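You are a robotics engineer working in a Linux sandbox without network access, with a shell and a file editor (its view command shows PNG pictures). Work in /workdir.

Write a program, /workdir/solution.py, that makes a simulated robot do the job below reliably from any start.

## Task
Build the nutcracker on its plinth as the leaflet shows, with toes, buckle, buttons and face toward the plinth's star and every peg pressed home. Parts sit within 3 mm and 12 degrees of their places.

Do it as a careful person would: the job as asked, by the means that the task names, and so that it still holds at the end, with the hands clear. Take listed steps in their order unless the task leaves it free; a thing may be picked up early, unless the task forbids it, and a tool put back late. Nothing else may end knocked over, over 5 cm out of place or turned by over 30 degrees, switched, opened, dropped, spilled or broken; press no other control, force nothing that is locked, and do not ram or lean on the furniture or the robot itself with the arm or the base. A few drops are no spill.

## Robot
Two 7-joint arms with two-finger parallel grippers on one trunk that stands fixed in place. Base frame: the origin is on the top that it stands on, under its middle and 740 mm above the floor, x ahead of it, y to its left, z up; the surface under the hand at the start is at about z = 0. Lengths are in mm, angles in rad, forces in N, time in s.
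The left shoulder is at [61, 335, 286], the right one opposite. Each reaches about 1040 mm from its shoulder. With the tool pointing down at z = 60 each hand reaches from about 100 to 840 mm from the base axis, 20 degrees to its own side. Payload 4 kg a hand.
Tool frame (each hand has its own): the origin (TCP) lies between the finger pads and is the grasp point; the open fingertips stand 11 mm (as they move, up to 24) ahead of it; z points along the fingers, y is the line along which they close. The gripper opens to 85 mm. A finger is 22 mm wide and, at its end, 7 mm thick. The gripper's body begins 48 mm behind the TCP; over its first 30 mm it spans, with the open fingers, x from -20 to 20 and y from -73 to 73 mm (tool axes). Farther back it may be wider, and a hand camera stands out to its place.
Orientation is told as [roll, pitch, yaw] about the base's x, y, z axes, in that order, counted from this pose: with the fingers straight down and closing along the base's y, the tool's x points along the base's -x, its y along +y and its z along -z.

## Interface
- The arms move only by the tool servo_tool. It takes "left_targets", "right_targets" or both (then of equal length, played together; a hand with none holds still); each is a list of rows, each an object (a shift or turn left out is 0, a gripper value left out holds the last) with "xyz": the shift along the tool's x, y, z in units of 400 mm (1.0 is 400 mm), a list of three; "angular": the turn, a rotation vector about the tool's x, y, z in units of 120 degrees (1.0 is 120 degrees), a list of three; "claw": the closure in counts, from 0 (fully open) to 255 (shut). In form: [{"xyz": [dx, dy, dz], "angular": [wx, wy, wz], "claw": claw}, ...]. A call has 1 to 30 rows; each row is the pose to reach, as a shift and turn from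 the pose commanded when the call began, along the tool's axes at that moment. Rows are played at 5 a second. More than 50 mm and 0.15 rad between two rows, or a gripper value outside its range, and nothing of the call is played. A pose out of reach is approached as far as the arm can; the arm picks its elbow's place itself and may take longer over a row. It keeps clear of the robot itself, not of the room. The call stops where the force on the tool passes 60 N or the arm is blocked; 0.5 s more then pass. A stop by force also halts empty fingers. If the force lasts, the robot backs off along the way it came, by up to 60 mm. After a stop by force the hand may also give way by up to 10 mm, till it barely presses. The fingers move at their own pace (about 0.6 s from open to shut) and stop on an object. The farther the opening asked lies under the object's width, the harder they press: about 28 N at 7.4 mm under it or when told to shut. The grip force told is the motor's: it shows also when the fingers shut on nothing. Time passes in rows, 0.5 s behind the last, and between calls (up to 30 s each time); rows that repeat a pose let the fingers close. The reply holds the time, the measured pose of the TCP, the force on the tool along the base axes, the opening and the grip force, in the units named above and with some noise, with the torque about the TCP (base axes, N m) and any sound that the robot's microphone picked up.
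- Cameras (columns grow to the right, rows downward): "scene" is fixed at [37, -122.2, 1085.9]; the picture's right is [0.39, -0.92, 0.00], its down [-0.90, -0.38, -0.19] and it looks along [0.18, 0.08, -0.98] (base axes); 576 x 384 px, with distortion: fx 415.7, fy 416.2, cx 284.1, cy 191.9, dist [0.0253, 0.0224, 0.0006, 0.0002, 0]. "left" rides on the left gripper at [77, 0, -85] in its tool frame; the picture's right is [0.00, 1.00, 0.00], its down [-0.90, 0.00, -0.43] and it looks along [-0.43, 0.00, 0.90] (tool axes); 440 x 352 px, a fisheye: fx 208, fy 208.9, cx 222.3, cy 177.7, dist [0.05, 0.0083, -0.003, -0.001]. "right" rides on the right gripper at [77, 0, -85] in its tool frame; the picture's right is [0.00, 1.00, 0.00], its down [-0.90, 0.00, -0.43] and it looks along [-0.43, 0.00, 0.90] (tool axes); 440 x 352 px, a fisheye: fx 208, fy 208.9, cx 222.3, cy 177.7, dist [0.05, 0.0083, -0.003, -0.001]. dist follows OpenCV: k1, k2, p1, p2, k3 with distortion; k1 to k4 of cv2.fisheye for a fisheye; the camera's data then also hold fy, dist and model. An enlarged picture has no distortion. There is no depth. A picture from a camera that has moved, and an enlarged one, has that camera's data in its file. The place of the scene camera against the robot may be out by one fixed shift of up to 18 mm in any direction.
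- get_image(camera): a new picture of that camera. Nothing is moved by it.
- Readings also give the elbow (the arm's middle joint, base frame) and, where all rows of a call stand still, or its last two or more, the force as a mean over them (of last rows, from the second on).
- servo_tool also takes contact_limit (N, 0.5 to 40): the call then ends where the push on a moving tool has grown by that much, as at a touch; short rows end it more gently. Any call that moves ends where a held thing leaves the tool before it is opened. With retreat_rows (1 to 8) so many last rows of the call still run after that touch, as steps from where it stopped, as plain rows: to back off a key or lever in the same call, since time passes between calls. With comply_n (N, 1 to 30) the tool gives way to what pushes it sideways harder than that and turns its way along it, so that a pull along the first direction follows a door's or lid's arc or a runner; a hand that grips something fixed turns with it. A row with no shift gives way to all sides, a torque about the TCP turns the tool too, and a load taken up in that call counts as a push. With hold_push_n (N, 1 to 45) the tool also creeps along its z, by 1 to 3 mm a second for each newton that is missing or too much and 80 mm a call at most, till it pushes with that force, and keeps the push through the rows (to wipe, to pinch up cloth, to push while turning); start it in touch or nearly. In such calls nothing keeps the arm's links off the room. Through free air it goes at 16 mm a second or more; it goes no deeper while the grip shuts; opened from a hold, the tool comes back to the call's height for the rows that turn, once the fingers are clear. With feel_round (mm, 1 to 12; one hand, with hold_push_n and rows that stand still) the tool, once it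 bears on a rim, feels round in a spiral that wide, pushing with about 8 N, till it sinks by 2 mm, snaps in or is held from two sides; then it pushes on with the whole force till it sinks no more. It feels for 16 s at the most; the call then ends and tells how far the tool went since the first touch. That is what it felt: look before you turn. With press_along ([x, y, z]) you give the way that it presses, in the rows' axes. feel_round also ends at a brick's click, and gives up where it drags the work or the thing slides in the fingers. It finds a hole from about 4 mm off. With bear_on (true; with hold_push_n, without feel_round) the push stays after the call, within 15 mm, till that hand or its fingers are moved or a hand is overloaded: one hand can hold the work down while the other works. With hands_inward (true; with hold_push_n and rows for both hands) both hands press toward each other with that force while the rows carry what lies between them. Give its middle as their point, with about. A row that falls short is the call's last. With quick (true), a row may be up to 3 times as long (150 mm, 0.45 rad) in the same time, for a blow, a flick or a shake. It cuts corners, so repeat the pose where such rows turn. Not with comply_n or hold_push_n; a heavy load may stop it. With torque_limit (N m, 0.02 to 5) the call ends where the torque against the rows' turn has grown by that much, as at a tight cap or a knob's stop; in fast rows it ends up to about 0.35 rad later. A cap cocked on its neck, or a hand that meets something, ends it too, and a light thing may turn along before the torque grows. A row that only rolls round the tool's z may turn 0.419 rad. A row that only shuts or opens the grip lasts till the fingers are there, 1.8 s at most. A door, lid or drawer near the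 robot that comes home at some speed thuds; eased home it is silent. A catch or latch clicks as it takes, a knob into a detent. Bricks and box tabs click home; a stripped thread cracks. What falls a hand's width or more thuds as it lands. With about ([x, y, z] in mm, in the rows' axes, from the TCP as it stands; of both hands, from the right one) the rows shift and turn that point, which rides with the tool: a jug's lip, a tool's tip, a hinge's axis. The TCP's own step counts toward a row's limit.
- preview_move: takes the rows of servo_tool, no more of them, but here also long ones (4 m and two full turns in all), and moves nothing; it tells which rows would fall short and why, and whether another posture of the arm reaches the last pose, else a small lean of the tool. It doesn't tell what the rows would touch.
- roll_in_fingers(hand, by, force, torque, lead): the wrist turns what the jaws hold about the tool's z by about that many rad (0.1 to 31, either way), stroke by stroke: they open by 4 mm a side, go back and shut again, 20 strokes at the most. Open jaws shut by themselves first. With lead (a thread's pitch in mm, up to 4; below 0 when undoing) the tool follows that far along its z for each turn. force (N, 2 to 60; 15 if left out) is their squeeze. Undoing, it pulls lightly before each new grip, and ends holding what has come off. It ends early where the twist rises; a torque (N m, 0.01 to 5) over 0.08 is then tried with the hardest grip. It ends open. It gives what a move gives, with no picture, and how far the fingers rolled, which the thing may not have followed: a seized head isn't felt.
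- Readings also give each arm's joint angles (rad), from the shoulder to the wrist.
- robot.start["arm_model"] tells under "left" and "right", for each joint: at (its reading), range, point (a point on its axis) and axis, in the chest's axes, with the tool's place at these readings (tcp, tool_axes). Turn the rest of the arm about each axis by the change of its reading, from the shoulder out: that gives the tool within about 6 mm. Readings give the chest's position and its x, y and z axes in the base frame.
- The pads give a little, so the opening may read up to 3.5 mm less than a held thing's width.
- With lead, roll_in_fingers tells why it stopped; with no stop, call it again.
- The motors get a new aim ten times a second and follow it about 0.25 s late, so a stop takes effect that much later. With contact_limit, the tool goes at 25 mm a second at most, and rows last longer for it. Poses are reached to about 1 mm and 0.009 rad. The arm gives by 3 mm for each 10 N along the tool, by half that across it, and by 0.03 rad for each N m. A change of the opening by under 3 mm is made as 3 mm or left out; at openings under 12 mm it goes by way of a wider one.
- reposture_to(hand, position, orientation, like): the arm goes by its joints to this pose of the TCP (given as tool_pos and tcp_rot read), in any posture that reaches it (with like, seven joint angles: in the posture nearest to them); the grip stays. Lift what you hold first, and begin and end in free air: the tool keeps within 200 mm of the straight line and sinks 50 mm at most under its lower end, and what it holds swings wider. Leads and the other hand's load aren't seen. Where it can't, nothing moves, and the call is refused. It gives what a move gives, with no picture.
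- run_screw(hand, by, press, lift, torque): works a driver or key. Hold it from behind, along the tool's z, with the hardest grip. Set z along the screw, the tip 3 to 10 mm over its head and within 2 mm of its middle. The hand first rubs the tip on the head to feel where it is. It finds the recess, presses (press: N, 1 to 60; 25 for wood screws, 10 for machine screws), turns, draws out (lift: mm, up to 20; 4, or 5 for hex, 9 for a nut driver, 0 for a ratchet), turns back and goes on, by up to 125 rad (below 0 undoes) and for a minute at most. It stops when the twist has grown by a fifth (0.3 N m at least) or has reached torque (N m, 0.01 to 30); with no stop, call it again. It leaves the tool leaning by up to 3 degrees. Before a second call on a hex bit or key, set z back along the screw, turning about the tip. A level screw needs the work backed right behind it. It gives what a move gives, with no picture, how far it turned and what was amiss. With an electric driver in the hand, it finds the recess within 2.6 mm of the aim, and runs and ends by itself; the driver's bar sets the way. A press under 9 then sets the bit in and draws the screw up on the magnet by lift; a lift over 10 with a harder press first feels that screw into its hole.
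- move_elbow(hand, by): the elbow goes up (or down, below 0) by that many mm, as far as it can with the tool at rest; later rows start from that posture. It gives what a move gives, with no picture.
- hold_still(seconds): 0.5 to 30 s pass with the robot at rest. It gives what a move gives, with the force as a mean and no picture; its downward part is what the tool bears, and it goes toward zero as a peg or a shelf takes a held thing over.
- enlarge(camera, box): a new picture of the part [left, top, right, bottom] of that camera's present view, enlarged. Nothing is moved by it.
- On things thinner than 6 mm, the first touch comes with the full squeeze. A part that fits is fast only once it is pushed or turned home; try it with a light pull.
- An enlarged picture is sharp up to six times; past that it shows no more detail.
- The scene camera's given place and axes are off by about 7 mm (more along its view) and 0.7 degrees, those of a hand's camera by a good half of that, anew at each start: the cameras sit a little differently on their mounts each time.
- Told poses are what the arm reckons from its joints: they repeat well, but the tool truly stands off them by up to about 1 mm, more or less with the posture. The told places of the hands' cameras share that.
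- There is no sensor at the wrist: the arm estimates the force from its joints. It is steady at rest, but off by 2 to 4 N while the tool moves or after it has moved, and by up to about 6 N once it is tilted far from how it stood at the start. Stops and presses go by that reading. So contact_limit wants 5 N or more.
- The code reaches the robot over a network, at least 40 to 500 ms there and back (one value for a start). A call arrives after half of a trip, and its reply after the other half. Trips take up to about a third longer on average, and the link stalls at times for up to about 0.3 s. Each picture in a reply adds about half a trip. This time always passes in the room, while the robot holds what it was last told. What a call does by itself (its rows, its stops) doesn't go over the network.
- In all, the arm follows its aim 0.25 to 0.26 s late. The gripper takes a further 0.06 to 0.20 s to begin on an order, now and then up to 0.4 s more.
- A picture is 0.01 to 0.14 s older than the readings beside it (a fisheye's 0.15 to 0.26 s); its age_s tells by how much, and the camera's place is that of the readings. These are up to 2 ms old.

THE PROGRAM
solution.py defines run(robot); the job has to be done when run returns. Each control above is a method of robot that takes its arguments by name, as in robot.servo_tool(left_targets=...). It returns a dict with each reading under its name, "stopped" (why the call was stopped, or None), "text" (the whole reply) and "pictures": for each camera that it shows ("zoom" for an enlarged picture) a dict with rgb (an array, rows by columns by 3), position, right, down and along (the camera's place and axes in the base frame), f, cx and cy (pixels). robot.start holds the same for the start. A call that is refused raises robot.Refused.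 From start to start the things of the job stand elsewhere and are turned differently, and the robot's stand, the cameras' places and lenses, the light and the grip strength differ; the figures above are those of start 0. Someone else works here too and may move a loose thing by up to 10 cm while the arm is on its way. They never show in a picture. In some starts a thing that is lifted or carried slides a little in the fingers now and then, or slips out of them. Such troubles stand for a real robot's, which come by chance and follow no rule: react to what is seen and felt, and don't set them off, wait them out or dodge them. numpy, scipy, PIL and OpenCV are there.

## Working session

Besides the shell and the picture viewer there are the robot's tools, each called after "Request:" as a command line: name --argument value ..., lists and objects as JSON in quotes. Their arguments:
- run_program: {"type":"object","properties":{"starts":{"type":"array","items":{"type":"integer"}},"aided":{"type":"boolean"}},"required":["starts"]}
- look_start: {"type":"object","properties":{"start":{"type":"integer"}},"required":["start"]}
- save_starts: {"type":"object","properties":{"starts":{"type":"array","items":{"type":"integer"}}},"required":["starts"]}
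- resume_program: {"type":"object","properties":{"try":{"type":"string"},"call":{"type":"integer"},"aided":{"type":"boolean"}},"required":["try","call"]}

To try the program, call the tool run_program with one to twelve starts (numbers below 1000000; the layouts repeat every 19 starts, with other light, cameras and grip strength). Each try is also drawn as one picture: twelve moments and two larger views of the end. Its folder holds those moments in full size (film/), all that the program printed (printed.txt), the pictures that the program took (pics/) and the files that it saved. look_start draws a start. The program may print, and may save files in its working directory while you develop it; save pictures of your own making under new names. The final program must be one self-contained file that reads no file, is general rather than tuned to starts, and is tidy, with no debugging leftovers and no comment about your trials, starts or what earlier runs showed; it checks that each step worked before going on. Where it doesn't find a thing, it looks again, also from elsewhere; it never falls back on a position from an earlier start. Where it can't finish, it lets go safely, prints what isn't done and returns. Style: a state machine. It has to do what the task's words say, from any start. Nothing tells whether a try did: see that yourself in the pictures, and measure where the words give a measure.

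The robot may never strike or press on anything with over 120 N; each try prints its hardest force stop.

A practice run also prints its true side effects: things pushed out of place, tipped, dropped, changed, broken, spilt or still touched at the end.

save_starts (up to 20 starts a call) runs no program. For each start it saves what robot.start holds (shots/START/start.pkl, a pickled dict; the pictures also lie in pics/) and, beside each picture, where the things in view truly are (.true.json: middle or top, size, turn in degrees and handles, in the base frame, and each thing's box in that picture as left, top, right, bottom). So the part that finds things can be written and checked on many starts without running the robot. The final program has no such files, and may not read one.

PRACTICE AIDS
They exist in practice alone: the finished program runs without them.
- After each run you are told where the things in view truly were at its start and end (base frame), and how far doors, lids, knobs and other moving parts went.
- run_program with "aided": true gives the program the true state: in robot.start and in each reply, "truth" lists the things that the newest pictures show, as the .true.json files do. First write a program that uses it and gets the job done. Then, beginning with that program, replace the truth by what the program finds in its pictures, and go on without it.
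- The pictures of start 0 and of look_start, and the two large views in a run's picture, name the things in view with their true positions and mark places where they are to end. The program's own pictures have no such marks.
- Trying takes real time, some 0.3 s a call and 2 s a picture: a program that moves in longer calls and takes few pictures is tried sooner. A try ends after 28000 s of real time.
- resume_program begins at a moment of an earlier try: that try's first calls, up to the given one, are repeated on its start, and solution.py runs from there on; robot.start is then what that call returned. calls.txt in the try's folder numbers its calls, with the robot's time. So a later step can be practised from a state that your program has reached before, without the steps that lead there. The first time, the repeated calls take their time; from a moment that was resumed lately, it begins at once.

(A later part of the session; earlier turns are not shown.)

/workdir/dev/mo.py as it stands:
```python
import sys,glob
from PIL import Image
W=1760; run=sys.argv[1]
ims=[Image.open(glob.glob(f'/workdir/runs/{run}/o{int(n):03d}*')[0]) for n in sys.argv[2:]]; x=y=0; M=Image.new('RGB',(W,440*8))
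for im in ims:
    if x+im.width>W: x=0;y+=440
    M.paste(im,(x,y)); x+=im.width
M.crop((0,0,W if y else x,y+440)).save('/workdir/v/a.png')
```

```bash
cd /workdir/dev; sed -n '/^LOCATE plume #678/,/^LOCATE plume #716/p' ../runs/015_start0/log.txt | cut -c1-150; sed -n '/^PICK hat #617/,/^RECOVER/p' ../runs/015_start0/log.txt | cut -c1-150; cat p6_plan.py
```

```text
LOCATE plume #678 t=998 real=989
   pin o074 inf [ 214.7 -328.3    7.6] tilt 90 first 0.77/2.4 best[3] 0.82/2.4
PICK plume #687 t=1014 real=1002
   plan r c=11.5 g=5.1 w=15+9.0 as=-4 at=[-10.1 -23.   18. ] lean 20/90 (0, 12, 242)
    #688 r lim=None claw=177 w=26.0 F=[ 0.9 -1.8  0.3] off=  
   follow o075 first 0.76/2.3 moved [0.7 0.8]
    #695 r lim=None claw=255 w=0.0 F=[ 2.2  0.7 14. ] off=  
    #696 r lim=None claw=177 w=26.0 F=[-0.5 -1.   0.5] off=  
RECOVER plume #696 t=1036 real=1021 the fingers did not close on it
CHOOSE plume #698 t=1039 real=1023
LOCATE plume #698 t=1039 real=1023
   pin o076 inf [ 206.6 -331.2    7.7] tilt 90 first 0.86/2.4 best[0] 0.86/2.4
PICK plume #705 t=1052 real=1032
   plan r c=11.7 g=4.5 w=15+9.0 as=-4 at=[24.8 -4.3 15. ] lean 20/90 (0, 12, 242)
    #706 r lim=None claw=177 w=26.0 F=[-0.1 -2.2 -0.5] off=  
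   follow o077 first 0.78/2.2 moved [0.5 0.8]
    #713 r lim=None claw=255 w=0.0 F=[ 2.6 -0.8 14.3] off=  
    #714 r lim=None claw=177 w=26.0 F=[-1.1  0.1 -0.2] off=  
RECOVER plume #714 t=1073 real=1052 the fingers did not close on it
CHOOSE plume #716 t=1076 real=1054
LOCATE plume #716 t=1076 real=1054
PICK hat #617 t=895 real=881
   plan r c=3.8 g=2.0 w=40+13.0 as=0 at=[11.  -1.  44.9] lean 44/45 (0, 12, 200)
    #618 r lim=None claw=99 w=52.4 F=[-0.1 -1.8  0. ] off=  
   follow o067 first 0.80/2.2 moved [0.5 0.2]
    #628 r lim=None claw=255 w=39.7 F=[ 1.  -1.9 -0.1] off=  
    #630 r lim=None claw=None w=9.6 F=[-0.8 -2.8 -2.2] off=[ -11.1 -254.2 -129.2] stopped in row 4 (right hand): the held thing left the tool; the com
RECOVER hat #630 t=927 real=904 the hand met something


# ---------------------------------------------------------------- grasps

WIDE_SPARE, NARROW_SPARE = 13.0, 9.0    # how much wider than a part the hand opens
GRASP = np.dtype([("tool", float, (4, 4)), ("width", float), ("back", float), ("cost", float), ("aside", float),
                  ("family", int)])


def pad_holds(points, normals, trim):
    """Where the pads can hold a skin that is given in the tool's axes, with its small trimmings apart:
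    the TCP's place, the width between the pads, how poor a hold it is, and the middle of the touch."""
    x, y, z = np.float32(points[np.abs(normals[:, 1]) > 0.4].T)
    facing = normals[np.abs(normals[:, 1]) > 0.4, 1]
    across, tip = (np.float32(a.reshape(-1, 1)) for a in np.meshgrid(
        np.arange(x.min() // 3 - 2, x.max() / 3 + 3) * 3, np.arange(z.min() + 4, z.max() + 24, 2.5)))
    inside = np.minimum(11 - np.abs(x - across), 18.75 - np.abs(z - tip + 18.75))
    some = (inside > 1).sum(1) > 8
    across, tip, inside = across[some], tip[some], inside[some]
    trimmed = (np.abs(trim[:, 0] - across) < 12) & (np.abs(trim[:, 2] - tip + 18.75) < 20)
    sides, costs = [], 0
    for side in (1, -1):
        face = np.where(inside > -1.5, side * y, -99).max(1)
        touch = np.float32((inside > 0.8) & (side * y > face[:, None] - 0.6) & (side * facing > 0.93))
        count, *sums = (touch @ np.c_[np.ones(len(x)), x, z, x * x + z * z]).T
        middle = np.transpose(sums[:2]) / (count[:, None] + 1e-9)
        spread = np.sqrt(np.maximum(sums[2] / (count + 1e-9) - np.sum(middle ** 2, 1), 0.01))
        proud = np.where(trimmed, side * trim[:, 1], -99).max(1, initial=-99) - face
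        shallow = np.maximum(4 - np.sum(touch * inside, 1) / (count + 1e-9), 0)
        costs = costs + np.where(count > 2, 3.5 / (spread + 0.7) + 0.25 * np.maximum(proud - 1, 0) + 0.25 * shallow, np.inf)
        sides.append((face, middle, spread))
    (front, front_middle, front_spread), (rear, rear_middle, rear_spread) = sides
    costs[np.linalg.norm(front_middle - rear_middle, axis=1) > 1 + 0.4 * np.minimum(front_spread, rear_spread)] = np.inf
    costs += np.linalg.norm(front_middle - np.c_[across, tip - 16], axis=1) / 40
    widths = np.clip(front + rear, 0, 85)
    middles = np.c_[front_middle[:, 0], (front - rear) / 2, front_middle[:, 1]]
    return np.c_[across, middles[:, 1], tip[:, 0] - fingertip(widths)], widths, costs, middles


@functools.lru_cache(None)
def pad_skin(shape):
    """Points and normals of a shape without its trimmings, and the trimmings' corners."""
    large = [solid for solid in shape.solids if solid.volume > 300 or solid.paint == PAINT["wood"]]
    trim = [solid.corners for solid in shape.solids if solid not in large]
    return *Shape(large).skin(1500)[:2], np.concatenate(trim + [np.zeros((0, 3))])


@functools.lru_cache(None)
def grasps_across(shape, way):
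    """Tool poses in a shape's frame at which the hand holds it, closing level at this angle to its y axis."""
    (points, normals, trim), found = pad_skin(shape), []
    for tilt in range(-135, 136, 15):
        rot = turn_about("z", way) @ turn_about("y", tilt) @ FINGERS_DOWN
        places, widths, costs, middles = pad_holds(points @ rot, normals @ rot, trim @ rot)
        costs += (np.linalg.norm((middles @ rot.T)[:, :2], axis=1) / 20) ** 2
        fine = (costs < 5) & (widths < 85 - WIDE_SPARE)
        if fine.any():
            grasps = np.zeros(fine.sum(), GRASP)
            grasps["tool"], grasps["width"] = pose_of(places[fine] @ rot.T, rot), widths[fine]
            x, _, z = (points @ rot).T
            nearest = np.where(np.abs(x - places[fine, :1]) < 16, z, np.inf).min(1)
            grasps["back"] = places[fine, 2] + fingertip(widths[fine]) + 12 - nearest
            grasps["cost"], grasps["family"] = costs[fine], tilt
            behind = balls_for(widths[fine])[:, hand_balls(0)[:, 3] > 7]
            found.append(grasps[gaps_at([Body(shape, np.eye(4))], grasps["tool"], behind) > 1])
    return np.concatenate(found + [np.zeros(0, GRASP)])


def grasps_for(part, rot):
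    """The grasps on a part in this rotation at which the fingers close about level."""
    ways = np.arange(0, 180, 30 if part.symmetric else 15)
    if abs(rot[2, 2]) < 0.95:
        level = round(np.degrees(np.arctan2(rot[2, 1], rot[2, 0]))) % 180
        ways = np.unique(np.append(level + np.array([-20, 0, 20]), [] if part.symmetric else [0, 90]))
    found = []
    for way, flip in itertools.product(ways[np.abs((rot @ turn_about("z", ways))[:, 2, 1]) < 0.6], (0, 180)):
        grasps = grasps_across(part.shape, 0 if part.symmetric else way).copy()
        grasps["tool"] = (pose_of(rot=turn_about("z", way * part.symmetric)) @ grasps["tool"]
                          @ pose_of(rot=turn_about("z", flip)))
        grasps["family"] += 1000 * len(found)
        camera_aside = np.linalg.norm((grasps["tool"] @ CAMERA_MOUNT)[:, :2, 3], axis=1)
        grasps["cost"] += np.maximum(50 - camera_aside, 0) / 40
        found.append(grasps[leaning(pose_of(rot=rot) @ grasps["tool"]) < 1.5])
    return np.concatenate(found)


def rough_grasps(body):
    """Grasps from above at any yaw, round whatever of a lying part comes between the pads."""
    points, found = carry(body.pose, body.shape.skin(200)[0]), []
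    middle = np.append(points[:, :2].mean(0), points[:, 2].min() + 4)
    for family, (yaw, lean) in enumerate(itertools.product(range(0, 360, 15), (0, -20, 20))):
        rot = turn_about("z", yaw) @ turn_about("y", lean) @ FINGERS_DOWN
        x, y, z = ((points - middle) @ rot).T
        for across in np.arange(-4, 5) * body.shape.radius / 8:
            between = y[np.abs(x - across) < 12.5]
            if len(between) > 20:
                width = min(np.ptp(between), 85)
                place = middle + rot @ (across, between.min() + width / 2, -fingertip(width))
                place[2] += abs(rot[2, 0]) * 11 - rot[2, 0] * across
                found.append((inverse(body.pose) @ pose_of(place, rot), width, 12 - z.min(),
                              abs(across) / body.shape.radius * 8 + width / 15, 0, family))
    return np.array(found, GRASP)


def grasp_held(arm):
    """The grasp in which an arm holds its load, as a list of one."""
    x, _, z = carry(arm.grip, pad_skin(arm.load)[0]).T
    back = fingertip(arm.width) + 12 - z[np.abs(x) < 16].min(initial=0)
    return np.array([(inverse(arm.grip), arm.held_width, back, 0, 0, 0)], GRASP)


def leaning(tools):
    """What it costs to work with the fingers so far from straight down."""
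    return (degrees_between(tools[..., :3, 2], -UP) / 70) ** 2


def close_costs(obstacles, poses, grasps, spare, rise=0.0, lenience=0.0):
    """What the tightness costs at these grasps on parts at these poses: shut, rising, opened and backing off."""
    tools = poses @ grasps["tool"]
    gaps = np.where(leaning(tools) < 2.5, FAR, 0.0)
    stops = [(0, 0, up) for up in np.arange(0, rise + 1, 14)] + [(spare, share, 0) for share in (0, 0.35, 0.7, 1)]
    for wider, share, up in stops:
        k = np.nonzero(gaps > 1.5)[0]
        if len(k):
            there = shifted(backed(tools[k], grasps["back"][k] * share), UP * up)
            gaps[k] = np.minimum(gaps[k], gaps_at(obstacles, there, balls_for(grasps["width"][k] + wider)) + lenience)
    return tightness(gaps) + leaning(tools)


def tip_costs(obstacles, poses, grasps, spare):
    """The same, quickly, from the fingertips' corners alone."""
    tools, corners = poses @ grasps["tool"], np.ones((len(grasps), 4, 4))
    corners[..., 0], corners[..., 3] = (-10.5, -10.5, 10.5, 10.5), 0.6
    corners[..., 1] = (grasps["width"][:, None] + spare + 13) / 2 * (-1, 1, -1, 1)
    corners[..., 2] = fingertip(grasps["width"][:, None]) - 0.5
    return tightness(gaps_at(obstacles, tools, corners)) + leaning(tools)


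def best_of_families(costs, families, count):
    """The numbers of the cheapest member of each family, for so many families."""
    order = np.argsort(costs)[:np.isfinite(costs).sum()]
    return order[np.sort(np.unique(families[order], return_index=True)[1])][:count]


Way = collections.namedtuple("Way", "inner loaded empty joints cost")


def ways_to(arm, obstacles, shape, poses, grasps, spare, leads=0.0, lenience=0.0):
    """The arm's ways to grasps on parts at these poses: the tool's pose there and where it is
    in free air with the part and without it, the postures at all three, and the cost."""
    inner = poses @ grasps["tool"]
    loaded, loaded_gaps = arm.climb(obstacles, shifted(inner, leads),
                                    balls_for(grasps["width"], shape, inverse(grasps["tool"])))
    empty, empty_gaps = arm.climb(obstacles, backed(inner, grasps["back"] + 10), balls_for(grasps["width"] + spare))
    joints, costs = arm.postures(obstacles, inner, loaded, empty)
    costs += np.maximum(-inner[:, 1, 3] * arm.mirror[1], 0) / 150
    return Way(inner, loaded, empty, joints, costs + tightness(np.minimum(loaded_gaps, empty_gaps) + lenience) / 3)


def laid(shape, rot):
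    """The pose in which a shape, so turned, touches the ground with its centre over the origin."""
    return pose_of(-rot @ shape.centre * (1, 1, 0) - UP * (shape.corners @ rot[2]).min(), rot)


def toppling_to(shape, rot):
    """Poses on the ground, rolled about the shape's axis, from which it falls into this rotation."""
    rolls = [[laid(shape, rot @ turn_about("z", way * roll)) for roll in (0, 15, 30, 45, 55)] for way in (-1, 1)]
    return [poses[3] for poses in rolls if np.diff(carry(np.array(poses), shape.skin(200)[0].mean(0))[:, 2]).min() > 0.5]


Goal = collections.namedtuple("Goal", "pose lead cost seat")
Plan = collections.namedtuple("Plan", "cost arm grasp spare goal pick place")


def cheapest(plans):
    return min(filter(None, plans), key=lambda plan: plan.cost, default=None)


class Planner:
    """Chooses the hand, the grasp and the goal for a part, the idle arm taken to be parked."""

    def __init__(self, room):
        self.room, self.random, self.rests = room, np.random.default_rng(2), []

    def hopeful(self, costs, count):
        """The numbers of so many cheap candidates, with some chance for dearer ones."""
        return np.argsort(costs + self.random.random(len(costs)) * 2.5)[:min(count, np.isfinite(costs).sum())]

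    def takeable(self, part, pose, obstacles, spare, count):
        """Grasps for which there is room on a part at a pose, and their costs.
        Where room is short, the hand may stand to one side of a part that lies."""
        grasps = grasps_for(part, pose[:3, :3])
        if spare < WIDE_SPARE and abs(pose[2, 2]) < 0.95:
            grasps = np.tile(grasps, 3)
            grasps["aside"] = np.repeat((0, -4, 4), len(grasps) // 3)
            grasps["tool"] = shifted(grasps["tool"], grasps["tool"][:, :3, 1] * grasps["aside"][:, None])
            grasps["cost"] += np.abs(grasps["aside"]) / 4
        grasps = grasps[self.hopeful(grasps["cost"] + tip_costs(obstacles, pose, grasps, spare), count)]
        costs = grasps["cost"] + close_costs(obstacles, pose, grasps, spare)
        return grasps[np.isfinite(costs)], costs[np.isfinite(costs)]

    def seats(self, part):
        figure = self.room.figure.pose
        return [Goal(figure @ pose_of(seat, turn_about("z", spin)), figure[:3, :3] @ part.leads[0], 0.0, seat)
                for seat in part.seats for spin in (range(0, 360, 15) if part.symmetric else [0])]

    def free_spots(self, part, count):
        """Level places apart from each other, with room to lay a part down and take it again."""
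        room, obstacles = self.room, self.room.obstacles([part.body])[1:]
        spots = grid_over((170, 520), (-540, 540), 15).reshape(-1, 3)
        spots[:, 2] = room.top_under(spots)
        rim = spots[:, None] + ways_up(np.arange(0, 360, 30), [0])[0] * (min(part.shape.radius, 45) + 18)
        things = [body for body in obstacles if body not in room.boards]
        merits = (clearance(obstacles, rim + UP * (FAR + 10), 0) + np.minimum(clearance(things, spots[:, None], 0), FAR)
                  + np.minimum(clearance(things, rim, 0), 25) * 3 - 10 * np.ptp(room.top_under(rim), axis=1)
                  - np.linalg.norm(np.abs(spots) - (350, 170, 0), axis=1) / 10 + self.random.random(len(spots)) * 8)
        chosen = []
        while len(chosen) < count and merits.max() > 60:
            chosen.append(spots[merits.argmax()])
            merits[np.linalg.norm(spots - chosen[-1], axis=1) < 90] = 0
        return chosen

    def resting_places(self, part, arms):
        """Poses to lay a part down in so that it can be taken for its seat from where it comes to rest."""
        room, seats, goals = self.room, self.seats(part)[::4 if part.symmetric else 1], []
        obstacles, spots = room.obstacles([part.body]), self.free_spots(part, 5)
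        turns = [rot for rot in [part.body.pose[:3, :3], *np.split(resting_turns(part.shape), 18)[0]]
                 if abs(rot[2, 2]) < 0.45 or (part.shape is WAIST and rot[2, 2] > 0.99)]
        for rot in turns[:2 if part.symmetric else None]:
            lying = laid(part.shape, rot)
            grasps, costs = self.takeable(part, shifted(lying, (300, 0, 0)), [room.table], WIDE_SPARE, 600)
            onward = np.array([costs + close_costs(obstacles, seat.pose, grasps, NARROW_SPARE, seat.lead[2])
                               for seat in seats]).ravel()
            k, g = np.divmod(best_of_families(onward, np.tile(grasps["family"], len(seats)), 12), max(len(grasps), 1))
            if not len(g):
                continue
            seated = np.array([seat.pose for seat in seats])[k] @ grasps["tool"][g]
            onward = onward[k * len(grasps) + g] + [arm.postures(obstacles, seated)[1] for arm in arms]
            releases = [lying, *toppling_to(part.shape, rot)]
            for spot in spots:
                places = pose_of(spot, turn_about("z", np.arange(0, 360, 30)))
                tools = (places[:, None] @ lying @ grasps["tool"][g]).reshape(-1, 4, 4)
                taking = np.array([arm.postures(obstacles, tools)[1] for arm in arms]) + tightness(
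                    gaps_at(obstacles, tools, hand_balls(50)[hand_balls(50)[:, 3] > 7]) - 5)
                costs = (onward[:, None] + taking.reshape(len(arms), len(places), -1)).min((0, 2))
                goals += [Goal(place @ pose, UP * 12, 2 + cost + 2 * (pose is not lying), None)
                          for pose in releases for place, cost in zip(places, costs) if np.isfinite(cost)]
        return goals

    def choose(self, part, arm, goals, grasps, costs, spare=None):
        """The cheapest plan for an arm to bring a part to a goal by one of these grasps, or None.
        Without a spare opening, the part is in the hand already."""
        if not len(grasps) or not goals:
            return None
        obstacles, lenience = self.room.obstacles([part.body]), 0.0 if spare else 2.0
        around, pick = obstacles + arm.other.bodies(arm.other.parked[1]), None
        poses, leads, extras = (np.array(column) for column in list(zip(*goals))[:3])

        def picks(chosen):
            return ways_to(arm, around, part.shape, part.body.pose, grasps[chosen], spare)

        hopes = costs
        if spare:
            firsts = best_of_families(costs, grasps["family"], len(grasps))
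            by_family = dict(zip(grasps["family"][firsts], np.minimum(picks(firsts).cost, 10)))
            hopes = costs + [by_family[family] for family in grasps["family"]]
        g, k = (index.ravel() for index in np.indices((len(grasps), len(goals))))
        tilts = np.einsum("kd,gd->gk", poses[:, 2, :3], grasps["tool"][:, :3, 2]).ravel()
        pairs = self.hopeful(hopes[g] + extras[k] + 1.5 * tilts + 20 * np.maximum(tilts - 0.3, 0), 9000)
        g, k = g[pairs], k[pairs]
        hopes = hopes[g] + extras[k] + arm.chain.reach_costs(poses[k] @ grasps["tool"][g])
        pairs = self.hopeful(hopes, 4000)
        g, k = g[pairs], k[pairs]
        close = close_costs(obstacles, poses[k], grasps[g], NARROW_SPARE, leads[0, 2], lenience)
        pairs = best_of_families(hopes[pairs] + close, grasps["family"][g] * len(goals) + k, 200)
        if not len(pairs):
            return None
        g, k = g[pairs], k[pairs]
        place = ways_to(arm, around, part.shape, poses[k], grasps[g], NARROW_SPARE, leads[k], lenience)
        costs = costs[g] + extras[k] + close[pairs] + place.cost
        if spare:
            taken, index = np.unique(g, return_inverse=True)
            pick = Way(*(column[index] for column in picks(taken)))
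            costs += pick.cost + (WIDE_SPARE - spare) / 5
        n = costs.argmin()
        pick, place = (way and Way(*(column[n] for column in way)) for way in (pick, place))
        return Plan(costs[n], arm, grasps[g[n]], spare, goals[k[n]], pick, place) if np.isfinite(costs[n]) else None

    def plan(self, part, arms):
        """Straight to the seat if that is easy, else by way of laying the part down, or None."""
        plans, obstacles, holding = [], self.room.obstacles([part.body]), [arm for arm in arms if arm.load]
        self.rests = self.rests if holding else []
        for direct, enough in ((True, 8), (False, 14)):
            if not direct and not self.rests:
                self.rests = self.resting_places(part, arms)
            goals = self.seats(part) if direct else self.rests
            plans += [self.choose(part, arm, goals, grasp_held(arm), np.zeros(1)) for arm in holding]
            for spare in () if holding else (WIDE_SPARE, NARROW_SPARE):
                if not any(plan and plan.cost < enough for plan in plans):
                    grasps, costs = self.takeable(part, part.body.pose, obstacles, spare, 4000)
                    plans += [self.choose(part, arm, goals, grasps, costs, spare) for arm in arms]
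            if any(plan and plan.cost < 10 for plan in plans):
                break
        self.rests = self.rests if any(plans) else []
        return cheapest(plans)

    def freeing(self, part, arms):
        """A plan that only takes a part, anyhow, out of a place where no proper grasp suits, or None."""
        obstacles, grasps = self.room.obstacles([part.body]), rough_grasps(part.body)
        costs = grasps["cost"] + close_costs(obstacles, part.body.pose, grasps, NARROW_SPARE)
        fine = np.isfinite(costs) & (grasps["width"] < 85 - NARROW_SPARE)
        return cheapest([self.choose(part, arm, [Goal(part.body.pose, UP, 0.0, None)], grasps[fine], costs[fine],
                                     NARROW_SPARE) for arm in arms])

    def putting_away(self, part, arm):
        """A plan to lower what a hand holds onto any free spot, the fingers down, or None."""
        tools, balls = pose_of(rot=turn_about("z", np.arange(0, 360, 30)) @ FINGERS_DOWN), arm.balls()
        reach = (balls[:, 2] + balls[:, 3]).max() + 3
        goals = [Goal(shifted(tool, spot + UP * reach) @ arm.grip, UP, 0.0, None)
                 for spot in self.free_spots(part, 8) for tool in tools]
        return self.choose(part, arm, goals, grasp_held(arm), np.zeros(1))

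    def pressing(self, part, arm, opening):
        """The cost of putting an arm's fingertips on a part's crown, the tool's pose there,
        that in free air above, and the postures at both."""
        leans = [0] if part.crown_peg else [0, -15, 15]
        turns = (turn_about("z", np.arange(0, 360, 15))[:, None] @ turn_about("y", leans) @ FINGERS_DOWN).reshape(-1, 3, 3)
        tips = turns @ (0, 3.5 if part.shape in (PLUME, STAFF) else 0, fingertip(part.crown_peg))
        inner = pose_of(carry(part.body.pose, part.crown) - tips, turns)
        obstacles, balls = self.room.obstacles([part.body]), balls_for(np.full(len(inner), opening))
        around = obstacles + arm.other.bodies(arm.other.parked[1])
        outer, gaps = arm.climb(around + [part.body], shifted(inner, UP * 15), balls)
        joints, costs = arm.postures(around, inner, outer)
        costs += (tightness(np.minimum(gaps, gaps_at(obstacles, shifted(inner, -UP * 6), balls) + 3))
                  + 60 * leaning(inner) + 0.15 * np.abs(joints[:, 1] - arm.joints).sum(1)
                  + part.crown_peg * (turns[:, :, 1] @ self.room.figure.pose[:3, 0]) ** 2)
        best = costs.argmin()
        return costs[best], inner[best], outer[best], joints[best]
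```

```bash
cd /workdir/dev; python3 mo.py 015_start0 75 77 130 28 29
```

```text
(no output)
```

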